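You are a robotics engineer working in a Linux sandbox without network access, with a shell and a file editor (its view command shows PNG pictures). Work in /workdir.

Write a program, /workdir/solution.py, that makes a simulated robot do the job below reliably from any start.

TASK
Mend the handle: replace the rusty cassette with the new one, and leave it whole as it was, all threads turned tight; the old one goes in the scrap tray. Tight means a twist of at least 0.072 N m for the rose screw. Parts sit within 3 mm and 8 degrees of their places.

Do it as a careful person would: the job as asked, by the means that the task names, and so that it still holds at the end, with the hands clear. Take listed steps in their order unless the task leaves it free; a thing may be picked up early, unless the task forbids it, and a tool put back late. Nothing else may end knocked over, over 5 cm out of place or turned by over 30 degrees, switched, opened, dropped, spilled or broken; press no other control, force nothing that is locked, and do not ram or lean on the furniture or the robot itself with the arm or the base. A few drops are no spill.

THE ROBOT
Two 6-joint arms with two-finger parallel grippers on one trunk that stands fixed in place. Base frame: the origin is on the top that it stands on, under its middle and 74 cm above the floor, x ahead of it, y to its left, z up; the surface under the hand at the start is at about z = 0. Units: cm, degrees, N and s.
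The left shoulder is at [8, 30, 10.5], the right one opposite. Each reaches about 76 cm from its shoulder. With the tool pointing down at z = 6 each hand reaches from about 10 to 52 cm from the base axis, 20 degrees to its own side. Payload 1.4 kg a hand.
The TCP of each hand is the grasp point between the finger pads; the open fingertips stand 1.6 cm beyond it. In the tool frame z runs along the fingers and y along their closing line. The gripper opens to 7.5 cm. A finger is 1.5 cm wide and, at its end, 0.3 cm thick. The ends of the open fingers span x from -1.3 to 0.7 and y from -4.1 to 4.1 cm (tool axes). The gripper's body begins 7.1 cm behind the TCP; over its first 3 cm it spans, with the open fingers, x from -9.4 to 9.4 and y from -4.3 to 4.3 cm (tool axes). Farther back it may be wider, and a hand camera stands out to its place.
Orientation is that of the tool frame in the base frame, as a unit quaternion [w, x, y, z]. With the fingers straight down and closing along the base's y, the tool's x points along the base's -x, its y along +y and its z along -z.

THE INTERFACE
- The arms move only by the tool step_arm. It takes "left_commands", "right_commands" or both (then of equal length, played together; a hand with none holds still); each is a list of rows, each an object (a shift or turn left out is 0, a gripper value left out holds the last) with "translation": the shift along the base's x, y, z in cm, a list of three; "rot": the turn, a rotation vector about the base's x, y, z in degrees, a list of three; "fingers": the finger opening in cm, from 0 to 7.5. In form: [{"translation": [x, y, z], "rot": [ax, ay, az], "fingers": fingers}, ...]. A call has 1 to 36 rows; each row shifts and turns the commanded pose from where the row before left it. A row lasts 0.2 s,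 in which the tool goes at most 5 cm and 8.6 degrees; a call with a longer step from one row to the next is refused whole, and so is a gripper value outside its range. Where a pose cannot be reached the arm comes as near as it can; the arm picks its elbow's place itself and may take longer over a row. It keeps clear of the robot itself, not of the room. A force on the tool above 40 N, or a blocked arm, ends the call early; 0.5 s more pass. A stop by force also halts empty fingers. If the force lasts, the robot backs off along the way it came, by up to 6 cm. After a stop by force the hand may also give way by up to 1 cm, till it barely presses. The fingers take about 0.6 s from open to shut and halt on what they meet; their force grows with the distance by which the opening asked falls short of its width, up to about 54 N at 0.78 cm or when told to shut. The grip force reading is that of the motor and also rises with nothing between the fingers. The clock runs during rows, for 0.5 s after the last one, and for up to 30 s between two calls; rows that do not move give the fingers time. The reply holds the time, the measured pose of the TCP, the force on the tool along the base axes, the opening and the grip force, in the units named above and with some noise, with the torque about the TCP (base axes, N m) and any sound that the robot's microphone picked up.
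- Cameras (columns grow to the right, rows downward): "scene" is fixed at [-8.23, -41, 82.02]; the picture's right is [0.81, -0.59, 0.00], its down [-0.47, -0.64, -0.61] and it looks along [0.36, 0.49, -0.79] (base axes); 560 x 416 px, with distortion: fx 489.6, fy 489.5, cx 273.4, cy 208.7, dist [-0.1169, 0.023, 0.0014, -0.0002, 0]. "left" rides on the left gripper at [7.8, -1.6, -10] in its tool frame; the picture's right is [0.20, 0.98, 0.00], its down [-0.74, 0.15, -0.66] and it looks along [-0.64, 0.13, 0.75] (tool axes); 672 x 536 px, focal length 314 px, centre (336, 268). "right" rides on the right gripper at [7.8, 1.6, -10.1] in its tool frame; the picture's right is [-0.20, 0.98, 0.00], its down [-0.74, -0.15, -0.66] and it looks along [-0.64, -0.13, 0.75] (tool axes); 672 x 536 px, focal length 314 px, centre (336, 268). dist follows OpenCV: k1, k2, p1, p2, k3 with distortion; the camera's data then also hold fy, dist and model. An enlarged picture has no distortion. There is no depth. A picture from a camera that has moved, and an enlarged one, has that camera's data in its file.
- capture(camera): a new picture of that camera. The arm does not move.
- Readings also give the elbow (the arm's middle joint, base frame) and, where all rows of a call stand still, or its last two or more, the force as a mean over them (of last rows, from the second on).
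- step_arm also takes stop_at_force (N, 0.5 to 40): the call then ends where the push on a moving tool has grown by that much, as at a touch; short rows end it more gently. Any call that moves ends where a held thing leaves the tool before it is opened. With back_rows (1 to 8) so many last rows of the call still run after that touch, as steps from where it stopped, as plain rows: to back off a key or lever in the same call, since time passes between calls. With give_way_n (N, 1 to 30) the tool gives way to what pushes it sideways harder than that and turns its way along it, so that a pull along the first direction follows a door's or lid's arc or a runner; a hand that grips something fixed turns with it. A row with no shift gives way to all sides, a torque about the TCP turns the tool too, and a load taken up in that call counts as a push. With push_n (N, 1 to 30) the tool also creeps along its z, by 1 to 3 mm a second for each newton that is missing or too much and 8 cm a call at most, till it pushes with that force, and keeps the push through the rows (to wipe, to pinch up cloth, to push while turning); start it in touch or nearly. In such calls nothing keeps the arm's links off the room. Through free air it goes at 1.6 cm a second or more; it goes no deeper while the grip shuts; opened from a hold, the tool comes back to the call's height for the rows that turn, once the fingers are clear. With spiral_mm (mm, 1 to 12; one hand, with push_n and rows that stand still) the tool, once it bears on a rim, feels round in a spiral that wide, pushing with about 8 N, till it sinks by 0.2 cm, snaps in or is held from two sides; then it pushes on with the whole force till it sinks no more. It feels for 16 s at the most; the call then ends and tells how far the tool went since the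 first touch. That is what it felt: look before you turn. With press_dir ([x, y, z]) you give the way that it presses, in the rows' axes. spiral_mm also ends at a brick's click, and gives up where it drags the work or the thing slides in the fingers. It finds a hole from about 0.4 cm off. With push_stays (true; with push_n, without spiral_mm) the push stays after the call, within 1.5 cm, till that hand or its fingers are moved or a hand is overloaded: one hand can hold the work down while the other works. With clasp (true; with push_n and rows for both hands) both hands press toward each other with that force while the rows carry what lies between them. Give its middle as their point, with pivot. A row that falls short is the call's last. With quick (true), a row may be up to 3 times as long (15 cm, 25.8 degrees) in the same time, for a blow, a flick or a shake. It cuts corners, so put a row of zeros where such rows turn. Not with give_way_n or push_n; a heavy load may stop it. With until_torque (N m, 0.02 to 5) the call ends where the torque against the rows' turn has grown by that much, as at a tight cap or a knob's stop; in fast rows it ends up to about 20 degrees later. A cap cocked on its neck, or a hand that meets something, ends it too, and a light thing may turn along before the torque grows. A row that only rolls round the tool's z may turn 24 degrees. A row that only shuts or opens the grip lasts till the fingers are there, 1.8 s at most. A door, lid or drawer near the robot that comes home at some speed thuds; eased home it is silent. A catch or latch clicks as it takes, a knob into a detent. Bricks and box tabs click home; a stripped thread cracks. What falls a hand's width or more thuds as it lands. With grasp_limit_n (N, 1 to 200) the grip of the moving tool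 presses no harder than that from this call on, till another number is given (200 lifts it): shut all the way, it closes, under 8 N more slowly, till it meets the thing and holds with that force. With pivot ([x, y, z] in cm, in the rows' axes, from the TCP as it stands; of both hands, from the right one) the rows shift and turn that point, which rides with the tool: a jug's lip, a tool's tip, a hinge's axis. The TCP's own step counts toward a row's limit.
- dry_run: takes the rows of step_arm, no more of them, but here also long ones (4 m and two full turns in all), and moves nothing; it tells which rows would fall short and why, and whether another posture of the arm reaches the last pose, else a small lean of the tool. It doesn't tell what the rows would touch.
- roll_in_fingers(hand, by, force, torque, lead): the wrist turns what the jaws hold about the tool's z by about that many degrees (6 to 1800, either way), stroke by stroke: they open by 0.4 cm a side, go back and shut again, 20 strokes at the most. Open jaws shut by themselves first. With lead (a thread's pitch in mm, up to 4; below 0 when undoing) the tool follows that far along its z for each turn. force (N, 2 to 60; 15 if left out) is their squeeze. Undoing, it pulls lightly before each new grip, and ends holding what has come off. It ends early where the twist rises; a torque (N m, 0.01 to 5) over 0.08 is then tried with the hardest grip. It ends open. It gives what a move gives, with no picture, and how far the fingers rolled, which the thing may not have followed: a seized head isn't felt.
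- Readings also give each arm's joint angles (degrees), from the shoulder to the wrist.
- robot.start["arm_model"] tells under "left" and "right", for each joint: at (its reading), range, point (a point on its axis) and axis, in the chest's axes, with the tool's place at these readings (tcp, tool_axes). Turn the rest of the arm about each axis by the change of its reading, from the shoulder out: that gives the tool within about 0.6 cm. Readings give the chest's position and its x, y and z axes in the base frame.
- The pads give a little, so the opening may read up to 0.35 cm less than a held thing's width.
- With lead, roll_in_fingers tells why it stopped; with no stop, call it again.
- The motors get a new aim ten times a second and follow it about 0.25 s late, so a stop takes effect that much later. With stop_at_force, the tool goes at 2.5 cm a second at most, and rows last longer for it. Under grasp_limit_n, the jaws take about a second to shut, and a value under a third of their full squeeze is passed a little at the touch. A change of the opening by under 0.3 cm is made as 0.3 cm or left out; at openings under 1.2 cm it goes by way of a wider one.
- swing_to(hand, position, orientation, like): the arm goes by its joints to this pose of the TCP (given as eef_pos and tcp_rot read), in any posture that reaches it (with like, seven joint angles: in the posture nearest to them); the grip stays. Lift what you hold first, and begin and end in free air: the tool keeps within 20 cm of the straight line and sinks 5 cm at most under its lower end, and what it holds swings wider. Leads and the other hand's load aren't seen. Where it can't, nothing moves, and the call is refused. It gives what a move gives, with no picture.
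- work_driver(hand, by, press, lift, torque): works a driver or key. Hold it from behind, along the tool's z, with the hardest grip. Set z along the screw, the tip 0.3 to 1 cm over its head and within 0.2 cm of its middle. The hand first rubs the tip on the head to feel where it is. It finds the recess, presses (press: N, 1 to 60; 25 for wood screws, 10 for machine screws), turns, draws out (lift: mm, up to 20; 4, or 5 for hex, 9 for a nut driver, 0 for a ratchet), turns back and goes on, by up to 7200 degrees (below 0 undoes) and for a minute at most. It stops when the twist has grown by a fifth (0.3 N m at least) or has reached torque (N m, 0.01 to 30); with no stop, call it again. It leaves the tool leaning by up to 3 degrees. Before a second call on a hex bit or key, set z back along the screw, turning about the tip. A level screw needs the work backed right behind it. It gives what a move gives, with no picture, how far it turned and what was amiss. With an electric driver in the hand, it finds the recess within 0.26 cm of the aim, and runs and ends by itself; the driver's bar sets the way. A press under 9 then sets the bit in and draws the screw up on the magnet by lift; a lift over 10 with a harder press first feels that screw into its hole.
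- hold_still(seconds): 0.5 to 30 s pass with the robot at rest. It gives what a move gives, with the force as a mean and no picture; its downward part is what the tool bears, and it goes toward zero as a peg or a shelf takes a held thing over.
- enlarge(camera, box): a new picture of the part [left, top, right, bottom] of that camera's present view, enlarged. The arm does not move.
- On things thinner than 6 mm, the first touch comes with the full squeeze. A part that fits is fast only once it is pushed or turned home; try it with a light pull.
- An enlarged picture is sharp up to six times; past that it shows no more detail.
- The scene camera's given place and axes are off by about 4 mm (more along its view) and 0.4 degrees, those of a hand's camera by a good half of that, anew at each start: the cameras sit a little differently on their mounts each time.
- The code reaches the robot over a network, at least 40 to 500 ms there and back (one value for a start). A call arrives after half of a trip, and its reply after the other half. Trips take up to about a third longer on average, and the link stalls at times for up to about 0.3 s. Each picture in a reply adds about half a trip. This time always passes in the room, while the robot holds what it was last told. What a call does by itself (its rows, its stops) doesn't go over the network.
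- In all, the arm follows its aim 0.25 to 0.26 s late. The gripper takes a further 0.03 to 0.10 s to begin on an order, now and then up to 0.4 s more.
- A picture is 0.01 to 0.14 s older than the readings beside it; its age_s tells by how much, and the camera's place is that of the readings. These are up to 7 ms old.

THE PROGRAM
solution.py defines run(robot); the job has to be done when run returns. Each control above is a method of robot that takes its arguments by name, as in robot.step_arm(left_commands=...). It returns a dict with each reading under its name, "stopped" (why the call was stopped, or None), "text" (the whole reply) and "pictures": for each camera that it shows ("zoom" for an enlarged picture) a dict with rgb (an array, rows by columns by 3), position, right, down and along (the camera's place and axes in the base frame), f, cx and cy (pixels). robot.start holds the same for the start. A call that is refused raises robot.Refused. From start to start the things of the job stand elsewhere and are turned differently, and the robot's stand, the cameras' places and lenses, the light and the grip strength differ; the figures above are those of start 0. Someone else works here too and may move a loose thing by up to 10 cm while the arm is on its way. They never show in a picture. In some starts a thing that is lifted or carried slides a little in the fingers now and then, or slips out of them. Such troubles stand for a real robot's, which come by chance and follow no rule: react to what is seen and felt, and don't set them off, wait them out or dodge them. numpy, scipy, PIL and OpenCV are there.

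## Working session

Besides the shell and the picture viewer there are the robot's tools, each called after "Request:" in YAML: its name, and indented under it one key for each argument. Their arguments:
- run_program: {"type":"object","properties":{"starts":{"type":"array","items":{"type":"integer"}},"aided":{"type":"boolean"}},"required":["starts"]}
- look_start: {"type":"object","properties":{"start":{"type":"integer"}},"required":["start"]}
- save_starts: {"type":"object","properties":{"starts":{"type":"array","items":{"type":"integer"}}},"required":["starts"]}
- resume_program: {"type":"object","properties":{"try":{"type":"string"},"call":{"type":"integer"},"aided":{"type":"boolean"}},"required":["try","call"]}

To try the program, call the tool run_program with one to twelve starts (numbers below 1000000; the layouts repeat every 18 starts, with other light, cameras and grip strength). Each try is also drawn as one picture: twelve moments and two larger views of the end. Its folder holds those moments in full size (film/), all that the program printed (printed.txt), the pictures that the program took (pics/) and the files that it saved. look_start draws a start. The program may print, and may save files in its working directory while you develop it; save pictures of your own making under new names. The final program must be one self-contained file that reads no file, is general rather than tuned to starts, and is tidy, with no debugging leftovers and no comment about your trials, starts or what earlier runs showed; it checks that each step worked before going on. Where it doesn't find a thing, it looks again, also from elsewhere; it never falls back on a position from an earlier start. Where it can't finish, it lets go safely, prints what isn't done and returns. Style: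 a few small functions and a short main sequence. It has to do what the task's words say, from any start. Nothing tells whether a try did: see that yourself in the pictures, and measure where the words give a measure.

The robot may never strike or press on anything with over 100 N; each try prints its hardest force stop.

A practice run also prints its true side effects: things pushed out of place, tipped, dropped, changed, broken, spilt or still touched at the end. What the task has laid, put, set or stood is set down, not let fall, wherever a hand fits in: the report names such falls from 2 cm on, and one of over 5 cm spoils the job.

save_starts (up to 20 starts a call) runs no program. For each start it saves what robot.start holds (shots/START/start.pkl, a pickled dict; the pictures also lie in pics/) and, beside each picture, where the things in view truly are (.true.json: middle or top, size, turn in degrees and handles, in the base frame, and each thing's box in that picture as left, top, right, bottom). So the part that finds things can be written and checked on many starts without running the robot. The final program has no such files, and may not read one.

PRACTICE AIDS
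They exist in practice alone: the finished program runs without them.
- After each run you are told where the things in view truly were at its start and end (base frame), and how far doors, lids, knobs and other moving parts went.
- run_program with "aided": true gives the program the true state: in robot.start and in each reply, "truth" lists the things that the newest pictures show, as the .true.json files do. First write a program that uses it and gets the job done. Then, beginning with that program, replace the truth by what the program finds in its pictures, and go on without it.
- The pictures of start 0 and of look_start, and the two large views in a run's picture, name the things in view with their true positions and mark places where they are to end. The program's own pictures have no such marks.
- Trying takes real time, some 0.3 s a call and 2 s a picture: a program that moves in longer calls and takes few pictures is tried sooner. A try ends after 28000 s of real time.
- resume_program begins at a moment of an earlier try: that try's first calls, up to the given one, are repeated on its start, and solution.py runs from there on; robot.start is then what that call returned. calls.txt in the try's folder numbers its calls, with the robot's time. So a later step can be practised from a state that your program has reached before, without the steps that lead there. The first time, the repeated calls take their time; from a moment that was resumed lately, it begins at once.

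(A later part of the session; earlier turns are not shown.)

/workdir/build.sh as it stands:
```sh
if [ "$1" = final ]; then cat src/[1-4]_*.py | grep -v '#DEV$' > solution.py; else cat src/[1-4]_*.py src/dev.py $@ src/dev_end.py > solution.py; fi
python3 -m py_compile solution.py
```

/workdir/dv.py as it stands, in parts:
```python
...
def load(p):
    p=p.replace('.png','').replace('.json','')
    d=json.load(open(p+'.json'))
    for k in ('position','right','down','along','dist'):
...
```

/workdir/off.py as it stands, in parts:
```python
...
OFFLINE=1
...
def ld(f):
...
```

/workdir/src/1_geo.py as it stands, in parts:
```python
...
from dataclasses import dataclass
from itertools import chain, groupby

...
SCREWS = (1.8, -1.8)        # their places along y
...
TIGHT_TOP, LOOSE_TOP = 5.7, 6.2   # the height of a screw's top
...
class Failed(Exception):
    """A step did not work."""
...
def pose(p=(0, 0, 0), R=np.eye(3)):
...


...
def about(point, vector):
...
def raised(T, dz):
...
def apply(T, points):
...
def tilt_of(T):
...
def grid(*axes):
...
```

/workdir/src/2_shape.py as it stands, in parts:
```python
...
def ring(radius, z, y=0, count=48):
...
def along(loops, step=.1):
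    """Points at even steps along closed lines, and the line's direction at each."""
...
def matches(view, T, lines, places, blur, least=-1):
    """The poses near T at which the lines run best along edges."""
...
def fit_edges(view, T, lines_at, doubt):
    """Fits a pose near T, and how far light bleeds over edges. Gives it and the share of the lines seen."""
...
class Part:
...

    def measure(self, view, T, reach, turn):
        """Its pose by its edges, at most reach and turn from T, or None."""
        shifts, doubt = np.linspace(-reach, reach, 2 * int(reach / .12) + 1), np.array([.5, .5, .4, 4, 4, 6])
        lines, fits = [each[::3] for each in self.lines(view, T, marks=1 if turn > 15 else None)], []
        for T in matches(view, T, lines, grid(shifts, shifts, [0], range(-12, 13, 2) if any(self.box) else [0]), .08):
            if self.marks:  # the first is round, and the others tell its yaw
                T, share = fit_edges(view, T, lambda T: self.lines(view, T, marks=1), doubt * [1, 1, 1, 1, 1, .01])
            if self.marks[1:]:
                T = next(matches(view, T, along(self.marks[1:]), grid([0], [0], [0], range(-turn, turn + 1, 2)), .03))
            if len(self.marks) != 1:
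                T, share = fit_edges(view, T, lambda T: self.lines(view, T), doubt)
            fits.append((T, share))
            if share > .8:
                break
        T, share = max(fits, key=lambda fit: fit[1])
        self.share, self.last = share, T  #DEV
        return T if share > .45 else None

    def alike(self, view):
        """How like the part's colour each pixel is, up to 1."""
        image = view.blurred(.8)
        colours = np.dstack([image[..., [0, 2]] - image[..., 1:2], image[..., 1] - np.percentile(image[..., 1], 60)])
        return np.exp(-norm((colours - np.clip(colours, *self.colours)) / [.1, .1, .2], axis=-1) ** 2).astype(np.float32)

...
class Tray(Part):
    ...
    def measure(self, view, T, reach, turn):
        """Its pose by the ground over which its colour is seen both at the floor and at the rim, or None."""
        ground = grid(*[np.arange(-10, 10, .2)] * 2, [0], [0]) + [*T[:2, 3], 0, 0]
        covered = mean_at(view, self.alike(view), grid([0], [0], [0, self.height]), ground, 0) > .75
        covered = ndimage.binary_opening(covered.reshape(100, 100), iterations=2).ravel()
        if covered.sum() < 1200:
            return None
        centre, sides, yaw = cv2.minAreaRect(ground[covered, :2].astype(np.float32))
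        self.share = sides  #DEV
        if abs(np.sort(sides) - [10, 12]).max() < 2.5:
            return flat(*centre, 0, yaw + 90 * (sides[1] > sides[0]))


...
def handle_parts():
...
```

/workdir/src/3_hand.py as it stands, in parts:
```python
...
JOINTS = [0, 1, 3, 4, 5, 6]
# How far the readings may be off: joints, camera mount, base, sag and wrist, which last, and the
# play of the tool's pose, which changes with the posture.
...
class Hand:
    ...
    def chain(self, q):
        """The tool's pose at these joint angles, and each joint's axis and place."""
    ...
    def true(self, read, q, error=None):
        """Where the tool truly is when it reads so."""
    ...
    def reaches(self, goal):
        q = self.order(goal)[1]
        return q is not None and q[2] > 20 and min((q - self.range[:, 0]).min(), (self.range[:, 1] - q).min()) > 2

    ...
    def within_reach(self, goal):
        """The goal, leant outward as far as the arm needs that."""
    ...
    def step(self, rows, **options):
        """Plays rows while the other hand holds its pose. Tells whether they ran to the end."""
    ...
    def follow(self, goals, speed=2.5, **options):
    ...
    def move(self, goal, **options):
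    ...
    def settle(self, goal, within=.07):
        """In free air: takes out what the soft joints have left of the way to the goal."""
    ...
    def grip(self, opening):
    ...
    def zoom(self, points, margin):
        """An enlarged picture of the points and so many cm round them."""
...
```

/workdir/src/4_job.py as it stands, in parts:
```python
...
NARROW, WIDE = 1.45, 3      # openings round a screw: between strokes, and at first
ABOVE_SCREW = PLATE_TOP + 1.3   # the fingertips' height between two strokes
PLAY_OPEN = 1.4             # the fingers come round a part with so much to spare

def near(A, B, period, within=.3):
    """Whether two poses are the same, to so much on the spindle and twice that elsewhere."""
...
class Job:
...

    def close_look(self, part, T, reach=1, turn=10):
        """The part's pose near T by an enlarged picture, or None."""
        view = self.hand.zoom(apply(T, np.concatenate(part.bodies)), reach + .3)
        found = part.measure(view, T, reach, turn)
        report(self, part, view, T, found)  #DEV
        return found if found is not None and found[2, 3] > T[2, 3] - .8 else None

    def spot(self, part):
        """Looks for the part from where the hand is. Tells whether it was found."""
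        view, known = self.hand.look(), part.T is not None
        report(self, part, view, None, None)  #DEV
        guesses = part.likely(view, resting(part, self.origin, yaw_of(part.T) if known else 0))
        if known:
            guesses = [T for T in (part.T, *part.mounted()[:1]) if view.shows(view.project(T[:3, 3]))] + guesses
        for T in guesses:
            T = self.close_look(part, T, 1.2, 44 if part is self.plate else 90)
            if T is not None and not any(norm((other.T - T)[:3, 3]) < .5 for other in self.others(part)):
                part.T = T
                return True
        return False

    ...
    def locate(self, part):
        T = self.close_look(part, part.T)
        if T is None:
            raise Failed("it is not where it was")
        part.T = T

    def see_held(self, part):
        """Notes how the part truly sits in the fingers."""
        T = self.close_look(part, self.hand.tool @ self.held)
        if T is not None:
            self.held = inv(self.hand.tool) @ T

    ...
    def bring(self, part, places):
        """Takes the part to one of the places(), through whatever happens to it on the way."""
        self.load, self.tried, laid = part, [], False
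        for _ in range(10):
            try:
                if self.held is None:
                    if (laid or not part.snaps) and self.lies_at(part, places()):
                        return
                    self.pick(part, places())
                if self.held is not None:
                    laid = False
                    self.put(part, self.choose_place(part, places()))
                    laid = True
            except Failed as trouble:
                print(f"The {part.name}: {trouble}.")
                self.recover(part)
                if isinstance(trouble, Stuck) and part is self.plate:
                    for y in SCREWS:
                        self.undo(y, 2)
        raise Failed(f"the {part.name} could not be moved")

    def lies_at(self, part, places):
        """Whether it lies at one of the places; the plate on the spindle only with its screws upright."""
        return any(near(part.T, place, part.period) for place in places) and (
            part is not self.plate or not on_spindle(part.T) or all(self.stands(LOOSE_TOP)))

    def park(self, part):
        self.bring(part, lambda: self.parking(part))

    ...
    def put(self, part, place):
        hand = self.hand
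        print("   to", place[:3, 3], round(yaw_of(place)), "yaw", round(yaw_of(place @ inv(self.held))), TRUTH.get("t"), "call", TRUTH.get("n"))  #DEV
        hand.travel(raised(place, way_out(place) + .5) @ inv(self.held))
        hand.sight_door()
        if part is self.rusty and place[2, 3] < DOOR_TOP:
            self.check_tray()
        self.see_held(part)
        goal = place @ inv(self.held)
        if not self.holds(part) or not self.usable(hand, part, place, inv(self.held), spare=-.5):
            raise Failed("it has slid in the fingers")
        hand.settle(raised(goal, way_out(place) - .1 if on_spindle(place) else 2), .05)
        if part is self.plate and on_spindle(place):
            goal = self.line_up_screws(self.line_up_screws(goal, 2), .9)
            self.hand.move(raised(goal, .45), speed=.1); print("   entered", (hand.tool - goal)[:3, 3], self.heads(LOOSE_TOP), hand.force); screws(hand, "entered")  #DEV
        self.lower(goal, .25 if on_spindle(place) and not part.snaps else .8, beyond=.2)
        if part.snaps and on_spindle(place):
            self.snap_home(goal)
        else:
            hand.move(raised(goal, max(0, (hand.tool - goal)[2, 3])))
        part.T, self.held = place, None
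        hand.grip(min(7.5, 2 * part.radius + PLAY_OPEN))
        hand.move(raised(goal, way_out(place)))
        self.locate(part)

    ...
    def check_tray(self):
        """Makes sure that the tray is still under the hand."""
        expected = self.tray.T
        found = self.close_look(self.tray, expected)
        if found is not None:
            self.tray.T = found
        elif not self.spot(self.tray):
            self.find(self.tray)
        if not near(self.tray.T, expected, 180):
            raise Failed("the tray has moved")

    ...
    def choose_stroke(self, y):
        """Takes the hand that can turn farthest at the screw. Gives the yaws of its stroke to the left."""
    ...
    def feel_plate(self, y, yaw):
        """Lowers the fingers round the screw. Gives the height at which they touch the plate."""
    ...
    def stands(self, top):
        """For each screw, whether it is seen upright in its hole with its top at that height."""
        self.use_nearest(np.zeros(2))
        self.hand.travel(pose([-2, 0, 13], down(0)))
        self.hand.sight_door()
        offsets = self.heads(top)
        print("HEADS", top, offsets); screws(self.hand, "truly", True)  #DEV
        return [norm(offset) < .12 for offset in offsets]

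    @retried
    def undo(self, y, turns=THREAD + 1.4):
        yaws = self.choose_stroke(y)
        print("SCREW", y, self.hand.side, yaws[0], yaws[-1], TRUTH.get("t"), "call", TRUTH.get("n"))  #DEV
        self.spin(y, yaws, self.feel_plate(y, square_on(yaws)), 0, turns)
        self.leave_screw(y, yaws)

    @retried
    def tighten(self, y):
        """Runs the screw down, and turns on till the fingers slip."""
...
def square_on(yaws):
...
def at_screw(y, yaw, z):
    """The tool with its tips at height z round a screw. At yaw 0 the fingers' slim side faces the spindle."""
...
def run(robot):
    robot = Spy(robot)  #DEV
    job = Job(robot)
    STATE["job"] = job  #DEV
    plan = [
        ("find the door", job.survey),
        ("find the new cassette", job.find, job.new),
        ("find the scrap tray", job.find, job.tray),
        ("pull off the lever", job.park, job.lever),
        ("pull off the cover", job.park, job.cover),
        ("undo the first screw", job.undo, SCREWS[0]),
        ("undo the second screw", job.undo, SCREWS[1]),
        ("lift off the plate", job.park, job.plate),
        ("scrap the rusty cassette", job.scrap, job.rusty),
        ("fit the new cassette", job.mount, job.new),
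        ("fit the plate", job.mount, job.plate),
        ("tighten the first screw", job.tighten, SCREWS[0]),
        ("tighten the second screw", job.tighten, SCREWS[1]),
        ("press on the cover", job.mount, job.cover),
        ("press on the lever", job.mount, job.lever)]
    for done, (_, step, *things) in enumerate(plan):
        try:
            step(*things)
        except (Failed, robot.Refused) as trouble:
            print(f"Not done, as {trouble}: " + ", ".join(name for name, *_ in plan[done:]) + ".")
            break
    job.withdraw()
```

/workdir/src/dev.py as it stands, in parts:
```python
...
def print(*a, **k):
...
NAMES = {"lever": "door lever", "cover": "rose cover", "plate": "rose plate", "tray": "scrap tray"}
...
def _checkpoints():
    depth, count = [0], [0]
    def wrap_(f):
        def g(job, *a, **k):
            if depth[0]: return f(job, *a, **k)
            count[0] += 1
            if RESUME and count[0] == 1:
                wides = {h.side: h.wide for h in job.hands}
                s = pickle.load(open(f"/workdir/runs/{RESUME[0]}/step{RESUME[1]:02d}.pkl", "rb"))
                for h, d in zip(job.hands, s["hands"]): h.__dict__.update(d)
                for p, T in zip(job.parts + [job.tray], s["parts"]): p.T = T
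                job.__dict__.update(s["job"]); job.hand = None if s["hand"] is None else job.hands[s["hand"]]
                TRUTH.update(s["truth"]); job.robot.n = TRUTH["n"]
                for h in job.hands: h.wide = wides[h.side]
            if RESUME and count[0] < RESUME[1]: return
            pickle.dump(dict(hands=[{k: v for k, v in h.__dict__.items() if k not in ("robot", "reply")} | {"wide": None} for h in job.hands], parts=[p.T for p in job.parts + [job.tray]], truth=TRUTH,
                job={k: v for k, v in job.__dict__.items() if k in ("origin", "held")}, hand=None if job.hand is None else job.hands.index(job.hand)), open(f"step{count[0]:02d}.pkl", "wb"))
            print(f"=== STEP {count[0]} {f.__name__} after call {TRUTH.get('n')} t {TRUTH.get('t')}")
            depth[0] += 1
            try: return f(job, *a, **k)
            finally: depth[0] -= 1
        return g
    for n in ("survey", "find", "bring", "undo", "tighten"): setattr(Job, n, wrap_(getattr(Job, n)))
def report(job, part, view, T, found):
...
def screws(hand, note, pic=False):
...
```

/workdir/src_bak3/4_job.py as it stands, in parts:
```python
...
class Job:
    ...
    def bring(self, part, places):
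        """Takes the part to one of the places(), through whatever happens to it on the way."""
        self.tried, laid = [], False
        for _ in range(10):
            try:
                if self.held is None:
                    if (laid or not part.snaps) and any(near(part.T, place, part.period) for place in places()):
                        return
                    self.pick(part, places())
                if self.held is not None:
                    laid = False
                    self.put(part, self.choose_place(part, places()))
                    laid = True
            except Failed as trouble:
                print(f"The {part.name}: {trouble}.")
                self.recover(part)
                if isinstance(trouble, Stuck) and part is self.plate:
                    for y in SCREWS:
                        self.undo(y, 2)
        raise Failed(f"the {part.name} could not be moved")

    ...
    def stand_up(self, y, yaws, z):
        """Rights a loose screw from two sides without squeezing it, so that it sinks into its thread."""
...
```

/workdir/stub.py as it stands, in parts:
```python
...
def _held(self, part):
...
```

View /workdir/tmp/a.png

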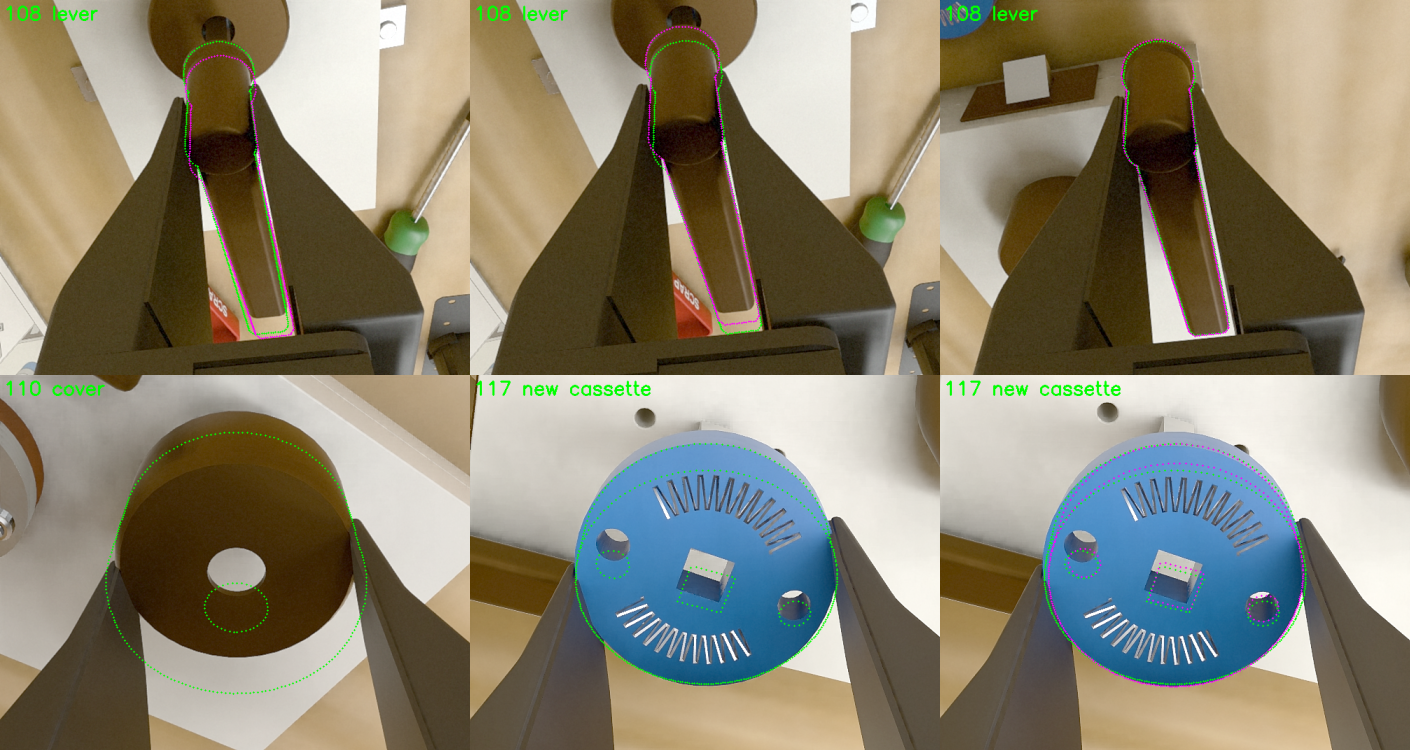

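```bash
cd /workdir && python3 - <<'E'
def sub(f, a, b, n=1):
    s=open(f).read(); assert s.count(a)>=1, (f,a); assert n!=1 or s.count(a)==1,(f,a,s.count(a)); open(f,'w').write(s.replace(a,b))
H='src/3_hand.py'; J='src/4_job.py'; S='src/2_shape.py'; G='src/1_geo.py'
s=open(S).read()
a=s.index("    def measure(self, view, T, reach, turn):"); b=s.index("    def alike(")
s=s[:a]+'''    def fits(self, view, T, reach, turn, count):
        """So many poses, at most reach and turn from T, that fit its edges, each with the share that it explains."""
        shifts, doubt = np.linspace(-reach, reach, 2 * int(reach / .12) + 1), np.array([.5, .5, .4, 4, 4, 6])
        lines = [each[::3] for each in self.lines(view, T, marks=1 if turn > 15 else None)]
        places = grid(shifts, shifts, [0], range(-12, 13, 2) if any(self.box) else [0])
        for T in islice(matches(view, T, lines, places, .08), count):
            if self.marks:  # the first is round, and the others tell its yaw
                T, share = fit_edges(view, T, lambda T: self.lines(view, T, marks=1), doubt * [1, 1, 1, 1, 1, .01])
            if self.marks[1:]:
                T = next(matches(view, T, along(self.marks[1:]), grid([0], [0], [0], range(-turn, turn + 1, 2)), .03))
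            if len(self.marks) != 1:
                T, share = fit_edges(view, T, lambda T: self.lines(view, T), doubt)
            yield T, share

    def measure(self, view, guesses, reach, turn):
        """Its pose by its edges, near one of the guesses, or None."""
        best, most = None, .45
        for T, share in chain.from_iterable(self.fits(view, T, reach, turn, 1 if i else 3) for i, T in enumerate(guesses)):
            if share > most + .02:
                best, most = T, share
            if most > .8:
                break
        self.share = most  #DEV
        return best

'''+s[b:]
s=s.replace('''    def measure(self, view, T, reach, turn):
        """Its pose by the ground''','''    def measure(self, view, guesses, reach, turn):
        """Its pose by the ground''').replace("+ [*T[:2, 3], 0, 0]","+ [*guesses[0][:2, 3], 0, 0]")
open(S,'w').write(s)
sub(G,"import chain, groupby","import chain, groupby, islice")
sub(J,'''    def close_look(self, part, T, reach=1, turn=10):
        """The part's pose near T by an enlarged picture, or None."""
        view = self.hand.zoom(apply(T, np.concatenate(part.bodies)), reach + .3)
        found = part.measure(view, T, reach, turn)
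        report(self, part, view, T, found)  #DEV
        return found if found is not None and found[2, 3] > T[2, 3] - .8 else None
''','''    def close_look(self, part, guesses, reach=1, turn=10):
        """The part's pose near one of the guesses by an enlarged picture, or None."""
        view = self.hand.zoom(apply(guesses[0], np.concatenate(part.bodies)), reach + .3)
        found = part.measure(view, guesses, reach, turn)
        report(self, part, view, guesses[0], found)  #DEV
        return found if found is not None and found[2, 3] > min(T[2, 3] for T in guesses) - .8 else None
''')
sub(J,"T = self.close_look(part, T, 1.2,","T = self.close_look(part, [T], 1.2,")
sub(J,"T = self.close_look(part, part.T)","T = self.close_look(part, [part.T])")
sub(J,"found = self.close_look(self.tray, expected)","found = self.close_look(self.tray, [expected])")
sub(J,"T = self.close_look(part, self.hand.tool @ self.held)","T = self.close_look(part, [self.hand.tool @ slip @ self.held for slip in SLIPS])")
sub(J,'''PLAY_OPEN = 1.4 ''','''SLIPS = [pose([0, 0, out]) @ about(np.array([0, 0, 1.2]), [0, tip, 0])   # how a part may have moved in the fingers
         for out in (0, .7, 1.4) for tip in (0, -6, 6, -12, 12, -20, 20)]
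PLAY_OPEN = 1.4 ''')
sub(H,"min((q - self.range[:, 0]).min(), (self.range[:, 1] - q).min()) > 2","np.all(np.minimum(q - self.range[:, 0], self.range[:, 1] - q) > SPARE)")
sub(H,"# How far the readings may be off","SPARE = [2, 2, 2, 2, 2, 6]  # kept from the joints' ends\n# How far the readings may be off")
E
cat > t2.py <<'E'
from off import *
P={p.name:p for p in handle_parts()}
for r in sys.argv[1:]:
  for f in sorted(glob.glob(f'runs/{r}/d*_held.pkl')):
    d=ld(f); v=d['view']; p=P[d['part']]; held=inv(d['tool'])@d['T']
    if d['found'] is not None and p.name!='lever' and norm((d['found']-d['T'])[:3,3])<.3: continue
    t=time.time(); T=p.measure(v,[d['tool']@s@held for s in SLIPS],1,10); t=time.time()-t
    tr=[x.get('tilt') for x in d['truth'] if x['name']==NAMES.get(p.name,p.name)]
    print(r[-3:],f[-13:-9],p.name[:5],'old',None if d['found'] is None else ((d['found']-d['T'])[:3,3],round(tilt_of(d['found']))),'new',None if T is None else ((T-d['T'])[:3,3],round(tilt_of(T)),(T-d['true'])[:3,3].round(1)),round(p.share,2),'true tilt',tr,round(t,1))
E
export OMP_NUM_THREADS=1; (python3 t2.py 034_start108 034_start109 034_start111 034_start112 034_start113  > tmp/f1.txt & python3 t2.py 034_start110 034_start114 034_start115 034_start116 034_start117 > tmp/f2.txt; wait); cat tmp/f1.txt tmp/f2.txt | sed 's/array//g; s/  */ /g' | awk '!($1==110 && n++>3)' | cut -c1-160
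```

```text
108 d011 lever old (([ 0.04, -0.11, 0.07]), 0) new (([ 0.04, -0.11, 0.07]), 0, ([ 0. , -0.1, 0.1])) 0.89 true tilt [0] 0.3
108 d067 lever old (([0.04, 0.48, 0.05]), 1) new (([ 0.01, -0.11, -0.03]), 4, ([ 0. , -0.2, 0.8])) 0.89 true tilt [4] 1.0
108 d068 lever old (([-0. , -0.52, -0.01]), 1) new (([ 0.11, -0.07, -0.23]), 5, ([0.1, 0.3, 0.5])) 0.82 true tilt [3] 1.0
109 d011 lever old (([0.06, 0.01, 0.11]), 1) new (([0.06, 0.01, 0.11]), 1, ([ 0. , -0.1, 0.1])) 0.92 true tilt [0] 0.2
109 d067 lever old (([0.03, 0.08, 0.05]), 0) new (([0.03, 0.08, 0.05]), 0, ([ 0.1, -0.1, 0.1])) 0.83 true tilt [1] 0.3
111 d012 lever old (([-0.05, -0.04, -0.07]), 0) new (([-0.05, -0.04, -0.07]), 0, ([-0. , 0. , 0.1])) 0.88 true tilt [0] 0.2
111 d104 lever old (([-0.02, 0.01, -0.05]), 1) new (([-0.02, 0.01, -0.05]), 1, ([0., 0., 0.])) 0.79 true tilt [0] 5.2
112 d011 lever old (([-0.12, -0.31, 0.3 ]), 1) new (([-0.12, -0.31, 0.3 ]), 1, ([-0.2, -0.3, 0.2])) 0.79 true tilt [1] 5.2
113 d011 lever old (([ 0.04, -0.18, 0.3 ]), 2) new (([ 0.04, -0.18, 0.3 ]), 2, ([-0.1, -0.2, 0.4])) 0.84 true tilt [0] 0.2
113 d070 lever old (([0.05, 0.02, 0.06]), 1) new (([0.05, 0.02, 0.06]), 1, ([ 0.1, -0. , 0.1])) 0.8 true tilt [0] 0.4
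110 d011 lever old (([ 0.06, -0.04, -0.01]), 0) new (([ 0.07, -0.04, -0.05]), 3, ([ 0. , -0.1, 0.1])) 0.74 true tilt [0] 5.0
110 d014 cover old None new (([ 0.05, 0.03, -1.34]), 1, ([0. , 0. , 0.1])) 0.89 true tilt [1] 1.5
110 d015 cover old None new (([ 0.05, -0.03, -1.32]), 0, ([ 0.1, -0.1, -0.1])) 0.92 true tilt [0] 1.7
110 d016 cover old None new (([ 0.03, 0.03, -1.25]), 1, ([-0., 0., 0.])) 0.9 true tilt [0] 1.0
114 d011 lever old (([ 0.06, -0.14, 0.05]), 0) new (([ 0.12, 0.14, -0.06]), 1, ([0., 0., 0.])) 0.81 true tilt [1] 0.8
114 d067 lever old (([ 0.11, 0.07, -0.06]), 1) new (([ 0.11, 0.07, -0.06]), 1, ([ 0.1, 0.1, -0. ])) 0.82 true tilt [0] 0.3
115 d011 lever old (([ 0.03, -0.09, 0.03]), 0) new (([ 0.03, -0.09, 0.03]), 0, ([-0. , -0.3, 0.1])) 0.81 true tilt [1] 0.3
115 d092 lever old (([0.1 , 0.12, 0.09]), 1) new (([ 0.16, 0.18, -0.11]), 1, ([ 0. , 0. , -0.1])) 0.81 true tilt [0] 0.8
116 d012 lever old (([-0.04, 0.04, 0.03]), 0) new (([-0.04, 0.04, 0.03]), 0, ([-0. , -0.1, 0.1])) 0.82 true tilt [0] 0.2
116 d080 lever old (([ 0.01, 0.09, -0.05]), 0) new (([ 0.01, 0.09, -0.05]), 0, ([-0. , -0. , 0.1])) 0.87 true tilt [0] 0.3
117 d011 lever old (([-0.09, 0.04, -0.02]), 1) new (([-0.09, 0.04, -0.02]), 1, ([-0.1, -0.1, 0. ])) 0.79 true tilt [0] 5.1
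117 d025 new c old None new (([-0.05, -0.01, -0.09]), 12, ([ 0. , -0. , 0.8])) 0.85 true tilt [12] 0.7
117 d026 new c old None new (([-0.07, 0.02, -0.07]), 11, ([ 0.1, -0. , 0.7])) 0.85 true tilt [11] 0.7
117 d027 new c old (([ 0.23, 0.08, -0.31]), 6) new (([-0.03, -0.02, -0.08]), 11, ([ 0.1, -0. , 0.7])) 0.85 true tilt [11] 0.8
```

```bash
cd /workdir && python3 - <<'E'
def sub(f, a, b, n=1):
    s=open(f).read(); assert s.count(a)>=1, (f,a); assert n!=1 or s.count(a)==1,(f,a,s.count(a)); open(f,'w').write(s.replace(a,b))
H='src/3_hand.py'; J='src/4_job.py'; S='src/2_shape.py'; G='src/1_geo.py'
s=open(J).read()
s='\n'.join(l for l in s.split('\n') if '"   entered"' not in l)
a=s.index("    def lies_at("); b=s.index("    def park(")
s=s[:a]+s[b:]
s=s.replace("self.lies_at(part, places())","any(near(part.T, place, part.period) for place in places())")
s=s.replace('''    @retried
    def undo(''','''    def stand_up(self, y, shift):
        """Rights a leaning screw with a light grip, and stirs its tip down into the thread."""
        yaws = self.choose_stroke(y)
        hand, yaw = self.hand, square_on(yaws)
        top = pose([shift, 0, 0]) @ at_screw(y, yaw, self.feel_plate(y, yaw) + .45)
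        hand.settle(top, .05)
        hand.step([{"fingers": 0}, {}, {}], grasp_limit_n=6)
        print("   light grip", hand.width, hand.force, (hand.tool - top)[:3, 3]); screws(hand, "gripped")  #DEV
        circle = ring(.1, 0, count=8)
        way = np.r_[circle, circle, [[0, 0, 0]]] - np.outer(np.linspace(0, .35, 17), [0, 0, 1])
        hand.follow([pose(step) @ top for step in way], stop_at_force=10)
        print("   stirred", hand.width, hand.force, (hand.tool - top)[:3, 3]); screws(hand, "stirred")  #DEV
        hand.step([{"fingers": NARROW}, {}], grasp_limit_n=200)
        hand.grip(WIDE)
        hand.follow([hand.within_reach(at_screw(y, yaw, z)) for z in (7, 10)], stop_at_force=15)

    @retried
    def start_screws(self):
        """Sees to it that both screws stand upright in their threads."""
        for shift in (0, 0, .1, -.1, 0):
            leaning = [y for y, upright in zip(SCREWS, self.stands(LOOSE_TOP)) if not upright]
            if not leaning:
                return
            self.stand_up(leaning[0], shift)
        raise Failed("it does not stand up")

    @retried
    def undo(''')
s=s.replace('''        ("tighten the first screw"''','''        ("stand the screws in their threads", job.start_screws),
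        ("tighten the first screw"''')
open(J,'w').write(s)
sub('src/dev.py','("survey", "find", "bring", "undo", "tighten")','("survey", "find", "bring", "undo", "tighten", "start_screws")')
sub('src/dev.py','''{f.__name__}''','''{getattr(f, 'n', f.__name__)}''')
E
cat > x5.py <<'E'
_s = Job.start_screws
def upset(job, y, d):
    yaws = job.choose_stroke(y); hand = job.hand; yaw = square_on(yaws)
    top = at_screw(y, yaw, job.feel_plate(y, yaw) + .2)
    hand.settle(top, .05); hand.step([{"fingers": 0}, {}, {}], grasp_limit_n=15)
    hand.move(raised(top, .55), speed=.3, stop_at_force=8)
    hand.move(pose([*d, .5]) @ top, speed=.2); hand.move(pose([*d, .3]) @ top, speed=.2); screws(hand, "upset")
    hand.step([{"fingers": NARROW}, {}], grasp_limit_n=200); hand.grip(WIDE)
    hand.follow([hand.within_reach(at_screw(y, yaw, z)) for z in (7, 10)], stop_at_force=15)
def start_screws(job):
    print("NATURAL"); _s(job)
    rng=np.random.default_rng(int(abs(job.origin).sum()*1000))
    for k in range(6):
        d=np.array([rng.choice([-1,1])*rng.uniform(.15,.35), rng.uniform(-.15,.15)])
        print("UPSET", SCREWS[k%2], d); upset(job, SCREWS[k%2], d); _s(job)
Job.start_screws = start_screws
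E
cat > f2.py <<'E'
from off import *
for n in range(18):
    class R: start=pickle.load(open(f'shots/{n}/start.pkl','rb'))
    c=[t for f in glob.glob(f'shots/{n}/pics/*.true.json') for t in json.load(open(f))['things'] if t['name']=='rose cover'][0]['centre']
    j=Job(R); j.use=lambda h,j=j:setattr(j,'hand',h); o=[]
    for h in j.hands: h.origin=np.array([c[0],c[1],0])
    for y in SCREWS:
        w=j.choose_stroke(y); o.append((j.hand.side[0],int(w[0]),int(w[-1])))
    print(n,c[:2],o)
E
OMP_NUM_THREADS=1 python3 f2.py | sort -k2,3 -u; sh build.sh x5.py
```

```text
0 [23.0, -12.5] [('r', -88, 80), ('r', 16, 88)]
3 [23.0, -17.5] [('r', -88, 72), ('r', 0, 88)]
12 [23.0, -22.5] [('r', -88, 64), ('r', -16, 88)]
1 [28.0, -2.5] [('r', -88, 80), ('l', -80, 88)]
10 [33.0, -12.5] [('r', -88, 64), ('r', 0, 88)]
13 [33.0, -17.5] [('r', -88, 56), ('r', -8, 88)]
2 [33.0, -22.5] [('r', -88, 48), ('r', -16, 88)]
5 [33.0, -7.5] [('r', -88, 64), ('r', 8, 88)]
16 [33.0, 2.5] [('l', -88, -16), ('l', -72, 88)]
```

Request:
run_program:
  starts: [110,118,120,121,122,123,124,125,126,127,130,133]
  aided: true

```text
start 110: the program ran to its end; ended at 1340 s after 756 calls; force stops 0; side effects: none; picture: runs/035_start110/film.png
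truly, at the start (base frame, cm): new cassette middle [36.4, -33.1, 0.5], turned 167.0 degrees; rose cover middle [33.0, -22.5, 4.8], turned -90.0 degrees; door lever middle [33.0, -17.6, 8.1], turned -90.0 degrees; cross screwdriver middle [32.1, 7.4, 1.5], turned -118.0 degrees; door handle leaflet middle [67.3, -19.7, 13.3], turned -91.0 degrees; scrap tray middle [49.9, 2.8, 1.1], turned -82.0 degrees
truly, at the end (base frame, cm): new cassette middle [33.0, -22.5, 4.0], turned -93.0 degrees; rose plate middle [33.0, -22.5, 4.9], turned -90.0 degrees; rose screw middle [35.8, -19.2, 3.8], turned -179.0 degrees; rose screw middle [33.2, -24.4, 4.8], turned -67.0 degrees; rose cover middle [29.1, -15.5, 4.8], turned -61.0 degrees; door lever middle [27.2, -25.4, 2.8], turned -88.0 degrees; rusty cassette middle [50.2, 3.3, 0.9], turned -22.0 degrees; handle scrap top [49.9, 2.8, 0.4], turned -82.0 degrees; cross screwdriver middle [32.1, 7.4, 1.5], turned -118.0 degrees
A screw: it does not stand up.
A screw: it does not stand up.
A screw: it does not stand up.
Not done, as a screw could not be turned: stand the screws in their threads, tighten the first screw, tighten the second screw, press on the cover, press on the lever.
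RESULT ended 1339.7

start 118: the program ran to its end; ended at 809 s after 408 calls; force stops 0; side effects: none; picture: runs/035_start118/film.png
truly, at the start (base frame, cm): new cassette middle [16.9, -7.6, 0.5], turned 165.0 degrees; rose cover middle [33.0, -12.5, 4.8], turned -90.0 degrees; door lever middle [33.0, -7.6, 8.1], turned -90.0 degrees; handle scrap top [43.0, 19.4, 0.4], turned -69.0 degrees; scrap tray middle [43.0, 19.4, 1.1], turned -69.0 degrees; cross screwdriver middle [26.5, 20.7, 1.5], turned -103.0 degrees; door handle leaflet middle [64.8, -12.9, 13.3], turned -83.0 degrees
truly, at the end (base frame, cm): new cassette middle [33.0, -12.5, 4.0], turned 89.0 degrees; rose plate middle [33.0, -12.5, 4.9], turned -84.0 degrees; rose screw middle [31.8, -11.1, 5.6], turned -78.0 degrees; rose screw middle [33.0, -14.3, 4.7], turned -83.0 degrees; rose cover middle [29.0, -5.5, 4.8], turned -90.0 degrees; door lever middle [27.4, -15.3, 2.8], turned -90.0 degrees; rusty cassette middle [42.9, 19.5, 0.9], turned -39.0 degrees; handle scrap top [43.0, 19.4, 0.4], turned -69.0 degrees; cross screwdriver middle [26.5, 20.7, 1.5], turned -103.0 degrees; scrap tray middle [43.0, 19.4, 1.1], turned -69.0 degrees
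The rusty cassette: the tray has moved.
A screw: the fingers do not come down round the screw.
A screw: the fingers do not come down round the screw.
A screw: the fingers do not come down round the screw.
Not done, as a screw could not be turned: stand the screws in their threads, tighten the first screw, tighten the second screw, press on the cover, press on the lever.
RESULT ended 808.8

start 120: the program ran to its end; ended at 1189 s after 672 calls; force stops 0; side effects: none; picture: runs/035_start120/film.png
truly, at the start (base frame, cm): new cassette middle [32.7, -25.4, 0.5], turned -123.0 degrees; rose cover middle [23.0, -22.5, 4.8], turned -90.0 degrees; door lever middle [23.0, -17.6, 8.1], turned -90.0 degrees; handle scrap top [33.5, 0.7, 0.4], turned -90.0 degrees; door handle leaflet middle [57.0, -5.0, 13.3], turned -84.0 degrees; scrap tray middle [33.5, 0.7, 1.1], turned -90.0 degrees; cross screwdriver middle [15.1, 4.8, 1.5], turned -84.0 degrees
truly, at the end (base frame, cm): new cassette middle [23.0, -22.5, 4.0], turned -90.0 degrees; rose cover middle [23.0, -22.5, 4.8], turned -91.0 degrees; door lever middle [23.0, -17.6, 8.1], turned -90.0 degrees; rusty cassette middle [33.8, 0.7, 0.9], turned -60.0 degrees; handle scrap top [33.5, 0.7, 0.4], turned -90.0 degrees; cross screwdriver middle [15.1, 4.8, 1.5], turned -84.0 degrees
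The lever: the right hand was stopped on its way.
RESULT ended 1189.3

start 121: the program ran to its end; ended at 1297 s after 738 calls; force stops 1, the hardest at 40 N; side effects: none; picture: runs/035_start121/film.png
truly, at the start (base frame, cm): new cassette middle [19.1, -21.5, 0.5], turned -31.0 degrees; rose cover middle [33.0, -17.5, 4.8], turned -90.0 degrees; door lever middle [33.0, -12.6, 8.1], turned -90.0 degrees; handle scrap top [41.1, 14.9, 0.4], turned -70.0 degrees; scrap tray middle [41.1, 14.9, 1.1], turned -70.0 degrees; cross screwdriver middle [25.4, 8.9, 1.5], turned -102.0 degrees; door handle leaflet middle [64.3, -5.1, 13.3], turned -91.0 degrees
truly, at the end (base frame, cm): new cassette middle [33.0, -17.5, 4.0], turned -91.0 degrees; rose plate middle [33.0, -17.5, 4.9], turned -90.0 degrees; rose screw middle [33.0, -15.8, 4.9], turned -73.0 degrees; rose screw middle [33.0, -19.3, 4.7], turned -19.0 degrees; rose cover middle [29.1, -10.5, 4.8], turned -61.0 degrees; door lever middle [38.7, -20.1, 2.8], turned -90.0 degrees; rusty cassette middle [41.4, 14.8, 0.9], turned -70.0 degrees; handle scrap top [41.1, 14.9, 0.4], turned -70.0 degrees; scrap tray middle [41.1, 14.9, 1.1], turned -70.0 degrees; cross screwdriver middle [25.4, 8.9, 1.5], turned -102.0 degrees
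A screw: it does not stand up.
A screw: it does not stand up.
A screw: it does not stand up.
Not done, as a screw could not be turned: stand the screws in their threads, tighten the first screw, tighten the second screw, press on the cover, press on the lever.
RESULT ended 1297.3

start 122: the program ran to its end; ended at 1130 s after 690 calls; force stops 1, the hardest at 104 N; side effects: none; picture: runs/035_start122/film.png
truly, at the start (base frame, cm): new cassette middle [28.7, -20.9, 0.5], turned 159.0 degrees; rose cover middle [33.0, -7.5, 4.8], turned -90.0 degrees; door lever middle [33.0, -2.6, 8.1], turned -90.0 degrees; handle scrap top [45.5, 25.9, 0.4], turned -67.0 degrees; scrap tray middle [45.5, 25.9, 1.1], turned -67.0 degrees; cross screwdriver middle [31.9, 19.5, 1.5], turned -93.0 degrees; door handle leaflet middle [67.8, 1.9, 13.3], turned -96.0 degrees
truly, at the end (base frame, cm): new cassette middle [33.0, -7.5, 4.0], turned 88.0 degrees; rose plate middle [33.0, -7.5, 4.9], turned -94.0 degrees; rose screw middle [35.4, -4.4, 3.8], turned 140.0 degrees; rose screw middle [33.0, -9.3, 4.7], turned -121.0 degrees; rose cover middle [29.2, -0.5, 4.8], turned -95.0 degrees; door lever middle [38.8, -10.1, 2.8], turned -90.0 degrees; rusty cassette middle [45.7, 26.3, 0.9], turned 83.0 degrees; handle scrap top [45.5, 25.9, 0.4], turned -67.0 degrees; cross screwdriver middle [31.9, 19.5, 1.5], turned -93.0 degrees; scrap tray middle [45.5, 25.9, 1.1], turned -67.0 degrees
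A screw: it does not stand up.
A screw: it does not stand up.
A screw: it does not stand up.
Not done, as a screw could not be turned: stand the screws in their threads, tighten the first screw, tighten the second screw, press on the cover, press on the lever.
RESULT ended 1129.7

start 123: the program ran to its end; ended at 394 s after 191 calls; force stops 0; side effects: none; picture: runs/035_start123/film.png
truly, at the start (base frame, cm): new cassette middle [33.9, -24.7, 0.5], turned -72.0 degrees; rose cover middle [28.0, -2.5, 4.8], turned -90.0 degrees; door lever middle [28.0, 2.4, 8.1], turned -90.0 degrees; handle scrap top [41.0, 29.5, 0.4], turned -63.0 degrees; scrap tray middle [41.0, 29.5, 1.1], turned -63.0 degrees; cross screwdriver middle [21.2, 32.2, 1.5], turned -122.0 degrees; door handle leaflet middle [57.2, -4.7, 13.3], turned -95.0 degrees
truly, at the end (base frame, cm): new cassette middle [33.9, -24.7, 0.5], turned -72.0 degrees; rose cover middle [28.0, -2.5, 4.8], turned -90.0 degrees; door lever middle [15.2, -10.6, 1.0], turned -8.0 degrees; cross screwdriver middle [21.2, 32.2, 1.5], turned -122.0 degrees; scrap tray middle [41.0, 29.5, 1.1], turned -63.0 degrees
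The lever: the right hand was stopped on its way.
The lever: it is not where it was.
The lever: it is not where it was.
The lever: it is not where it was.
The lever: it is not where it was.
The lever: it is not where it was.
The lever: it is not where it was.
The lever: it is not where it was.
The lever: it is not where it was.
The lever: it is not where it was.
Not done, as the lever could not be moved: pull off the lever, pull off the cover, undo the first screw, undo the second screw, lift off the plate, scrap the rusty cassette, fit the new cassette, fit the plate, stand the screws in their threads, tighten the first screw, tighten the second screw, press on the cover, press on the lever.
RESULT ended 393.7

start 124: the program ran to its end; ended at 1151 s after 723 calls; force stops 0; side effects: none; picture: runs/035_start124/film.png
truly, at the start (base frame, cm): new cassette middle [38.4, -22.4, 0.5], turned 113.0 degrees; rose cover middle [33.0, 2.5, 4.8], turned -90.0 degrees; door lever middle [33.0, 7.4, 8.1], turned -90.0 degrees; handle scrap top [49.2, 31.5, 0.4], turned -104.0 degrees; scrap tray middle [49.2, 31.5, 1.1], turned -104.0 degrees; cross screwdriver middle [20.4, 26.7, 1.5], turned -63.0 degrees; door handle leaflet middle [60.8, -1.0, 13.3], turned -98.0 degrees
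truly, at the end (base frame, cm): new cassette middle [33.0, 2.5, 4.0], turned -93.0 degrees; rose plate middle [33.0, 2.5, 4.9], turned 90.0 degrees; rose screw middle [33.0, 0.7, 4.7], turned 144.0 degrees; rose screw middle [30.9, 8.6, 3.8], turned -148.0 degrees; rose cover middle [33.0, 14.3, 4.8], turned -30.0 degrees; door lever middle [27.4, 0.1, 2.8], turned -91.0 degrees; cross screwdriver middle [20.4, 26.7, 1.5], turned -63.0 degrees; scrap tray middle [49.2, 31.5, 1.1], turned -104.0 degrees
The rusty cassette: the tray has moved.
The rusty cassette: the tray has moved.
A screw: it does not stand up.
A screw: it does not stand up.
A screw: it does not stand up.
Not done, as a screw could not be turned: stand the screws in their threads, tighten the first screw, tighten the second screw, press on the cover, press on the lever.
RESULT ended 1150.7

start 125: the program ran to its end; ended at 1272 s after 717 calls; force stops 0; side effects: none; picture: runs/035_start125/film.png
truly, at the start (base frame, cm): new cassette middle [27.1, -38.9, 0.5], turned 119.0 degrees; rose cover middle [33.0, -17.5, 4.8], turned -90.0 degrees; door lever middle [33.0, -12.6, 8.1], turned -90.0 degrees; handle scrap top [50.7, 11.6, 0.4], turned -58.0 degrees; door handle leaflet middle [61.9, -22.7, 13.3], turned -106.0 degrees; scrap tray middle [50.7, 11.6, 1.1], turned -58.0 degrees; cross screwdriver middle [22.3, 1.5, 1.5], turned -106.0 degrees
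truly, at the end (base frame, cm): new cassette middle [33.0, -17.5, 4.0], turned 86.0 degrees; rose plate middle [33.0, -17.5, 4.9], turned -90.0 degrees; rose screw middle [33.1, -15.6, 4.9], turned 104.0 degrees; rose screw middle [14.8, -13.6, 0.3], turned 61.0 degrees; rose cover middle [29.1, -10.5, 4.8], turned -61.0 degrees; door lever middle [27.5, -20.3, 2.8], turned -90.0 degrees; rusty cassette middle [51.0, 11.7, 0.9], turned -58.0 degrees; handle scrap top [50.7, 11.6, 0.4], turned -58.0 degrees; door handle leaflet middle [61.9, -22.7, 13.3], turned -106.0 degrees
A screw: it does not stand up.
A screw: it does not stand up.
A screw: it does not stand up.
Not done, as a screw could not be turned: stand the screws in their threads, tighten the first screw, tighten the second screw, press on the cover, press on the lever.
RESULT ended 1271.9

start 126: the program ran to its end; ended at 1068 s after 647 calls; force stops 0; side effects: none; picture: runs/035_start126/film.png
truly, at the start (base frame, cm): new cassette middle [25.3, -23.7, 0.5], turned 161.0 degrees; rose cover middle [23.0, -12.5, 4.8], turned -90.0 degrees; door lever middle [23.0, -7.6, 8.1], turned -90.0 degrees; handle scrap top [33.6, 15.8, 0.4], turned -76.0 degrees; scrap tray middle [33.6, 15.8, 1.1], turned -76.0 degrees; door handle leaflet middle [54.1, 4.1, 13.3], turned -96.0 degrees; cross screwdriver middle [12.7, 7.0, 1.5], turned -109.0 degrees
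truly, at the end (base frame, cm): new cassette middle [23.0, -12.5, 4.0], turned -90.0 degrees; rose plate middle [23.0, -12.5, 4.9], turned 90.0 degrees; rose screw middle [22.8, -14.2, 4.9], turned 179.0 degrees; rose screw middle [23.0, -10.7, 4.7], turned 22.0 degrees; rose cover middle [19.1, -5.4, 4.8], turned -88.0 degrees; door lever middle [17.5, -15.2, 2.8], turned -90.0 degrees; rusty cassette middle [33.7, 16.0, 0.9], turned -46.0 degrees; handle scrap top [33.6, 15.8, 0.4], turned -76.0 degrees; scrap tray middle [33.6, 15.8, 1.1], turned -76.0 degrees; cross screwdriver middle [12.7, 7.0, 1.5], turned -109.0 degrees
A screw: it does not stand up.
A screw: it does not stand up.
A screw: it does not stand up.
Not done, as a screw could not be turned: stand the screws in their threads, tighten the first screw, tighten the second screw, press on the cover, press on the lever.
RESULT ended 1067.8

start 127: the program ran to its end; ended at 1072 s after 664 calls; force stops 0; side effects: none; picture: runs/035_start127/film.png
truly, at the start (base frame, cm): new cassette middle [22.5, -20.5, 0.5], turned 69.0 degrees; rose cover middle [28.0, -2.5, 4.8], turned -90.0 degrees; door lever middle [28.0, 2.4, 8.1], turned -90.0 degrees; handle scrap top [38.5, 27.8, 0.4], turned -76.0 degrees; scrap tray middle [38.5, 27.8, 1.1], turned -76.0 degrees; cross screwdriver middle [19.6, 22.6, 1.5], turned -113.0 degrees; door handle leaflet middle [57.5, -4.6, 13.3], turned -97.0 degrees
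truly, at the end (base frame, cm): new cassette middle [28.0, -2.5, 4.0], turned 90.0 degrees; rose plate middle [28.0, -2.5, 4.9], turned -90.0 degrees; rose screw middle [28.0, -0.8, 4.9], turned -64.0 degrees; rose screw middle [28.0, -4.3, 4.7], turned 0.0 degrees; rose cover middle [24.1, 4.5, 4.8], turned -89.0 degrees; door lever middle [22.4, -5.1, 2.8], turned -90.0 degrees; rusty cassette middle [38.2, 28.0, 0.9], turned -16.0 degrees; handle scrap top [38.5, 27.8, 0.4], turned -76.0 degrees; cross screwdriver middle [19.6, 22.6, 1.5], turned -113.0 degrees; scrap tray middle [38.5, 27.8, 1.1], turned -76.0 degrees
A screw: it does not stand up.
A screw: it does not stand up.
A screw: it does not stand up.
Not done, as a screw could not be turned: stand the screws in their threads, tighten the first screw, tighten the second screw, press on the cover, press on the lever.
RESULT ended 1071.6

start 130: the program ran to its end; ended at 1555 s after 898 calls; force stops 0; side effects: none; picture: runs/035_start130/film.png
truly, at the start (base frame, cm): new cassette middle [13.8, -6.8, 0.5], turned -51.0 degrees; rose cover middle [28.0, -2.5, 4.8], turned -90.0 degrees; door lever middle [28.0, 2.4, 8.1], turned -90.0 degrees; handle scrap top [36.3, 20.9, 0.4], turned -111.0 degrees; scrap tray middle [36.3, 20.9, 1.1], turned -111.0 degrees; cross screwdriver middle [21.3, 31.2, 1.5], turned -109.0 degrees; door handle leaflet middle [57.9, 0.4, 13.3], turned -80.0 degrees
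truly, at the end (base frame, cm): new cassette middle [28.0, -2.5, 4.0], turned -90.0 degrees; rose plate middle [28.0, -2.5, 4.9], turned -90.0 degrees; rose screw middle [28.0, -0.7, 4.2], turned 16.0 degrees; rose screw middle [28.0, -4.3, 4.2], turned -120.0 degrees; rose cover middle [28.0, -2.5, 4.8], turned -88.0 degrees; door lever middle [28.0, 2.4, 8.1], turned -89.0 degrees; rusty cassette middle [36.3, 21.0, 0.9], turned -111.0 degrees; handle scrap top [36.3, 20.9, 0.4], turned -111.0 degrees; cross screwdriver middle [21.3, 31.2, 1.5], turned -109.0 degrees; scrap tray middle [36.3, 20.9, 1.1], turned -111.0 degrees
A screw: it does not stand up.
RESULT ended 1555.1

start 133: the program ran to its end; ended at 1142 s after 690 calls; force stops 0; side effects: none; picture: runs/035_start133/film.png
truly, at the start (base frame, cm): new cassette middle [17.6, -20.1, 0.5], turned 5.0 degrees; rose cover middle [33.0, -7.5, 4.8], turned -90.0 degrees; door lever middle [33.0, -2.6, 8.1], turned -90.0 degrees; handle scrap top [45.1, 23.2, 0.4], turned -109.0 degrees; scrap tray middle [45.1, 23.2, 1.1], turned -109.0 degrees; cross screwdriver middle [18.9, 16.7, 1.5], turned -115.0 degrees; door handle leaflet middle [64.3, -7.8, 13.3], turned -86.0 degrees
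truly, at the end (base frame, cm): new cassette middle [33.0, -7.5, 4.0], turned 89.0 degrees; rose plate middle [33.0, -7.5, 4.9], turned 90.0 degrees; rose screw middle [33.0, -9.3, 4.7], turned 175.0 degrees; rose screw middle [33.0, -5.6, 4.9], turned -135.0 degrees; rose cover middle [29.1, -0.5, 4.8], turned -90.0 degrees; door lever middle [27.5, -10.2, 2.8], turned -90.0 degrees; rusty cassette middle [44.8, 23.4, 0.9], turned -49.0 degrees; handle scrap top [45.1, 23.2, 0.4], turned -109.0 degrees; cross screwdriver middle [18.9, 16.7, 1.5], turned -115.0 degrees; scrap tray middle [45.1, 23.2, 1.1], turned -109.0 degrees
A screw: it does not stand up.
A screw: it does not stand up.
A screw: it does not stand up.
Not done, as a screw could not be turned: stand the screws in their threads, tighten the first screw, tighten the second screw, press on the cover, press on the lever.
RESULT ended 1142.1
```

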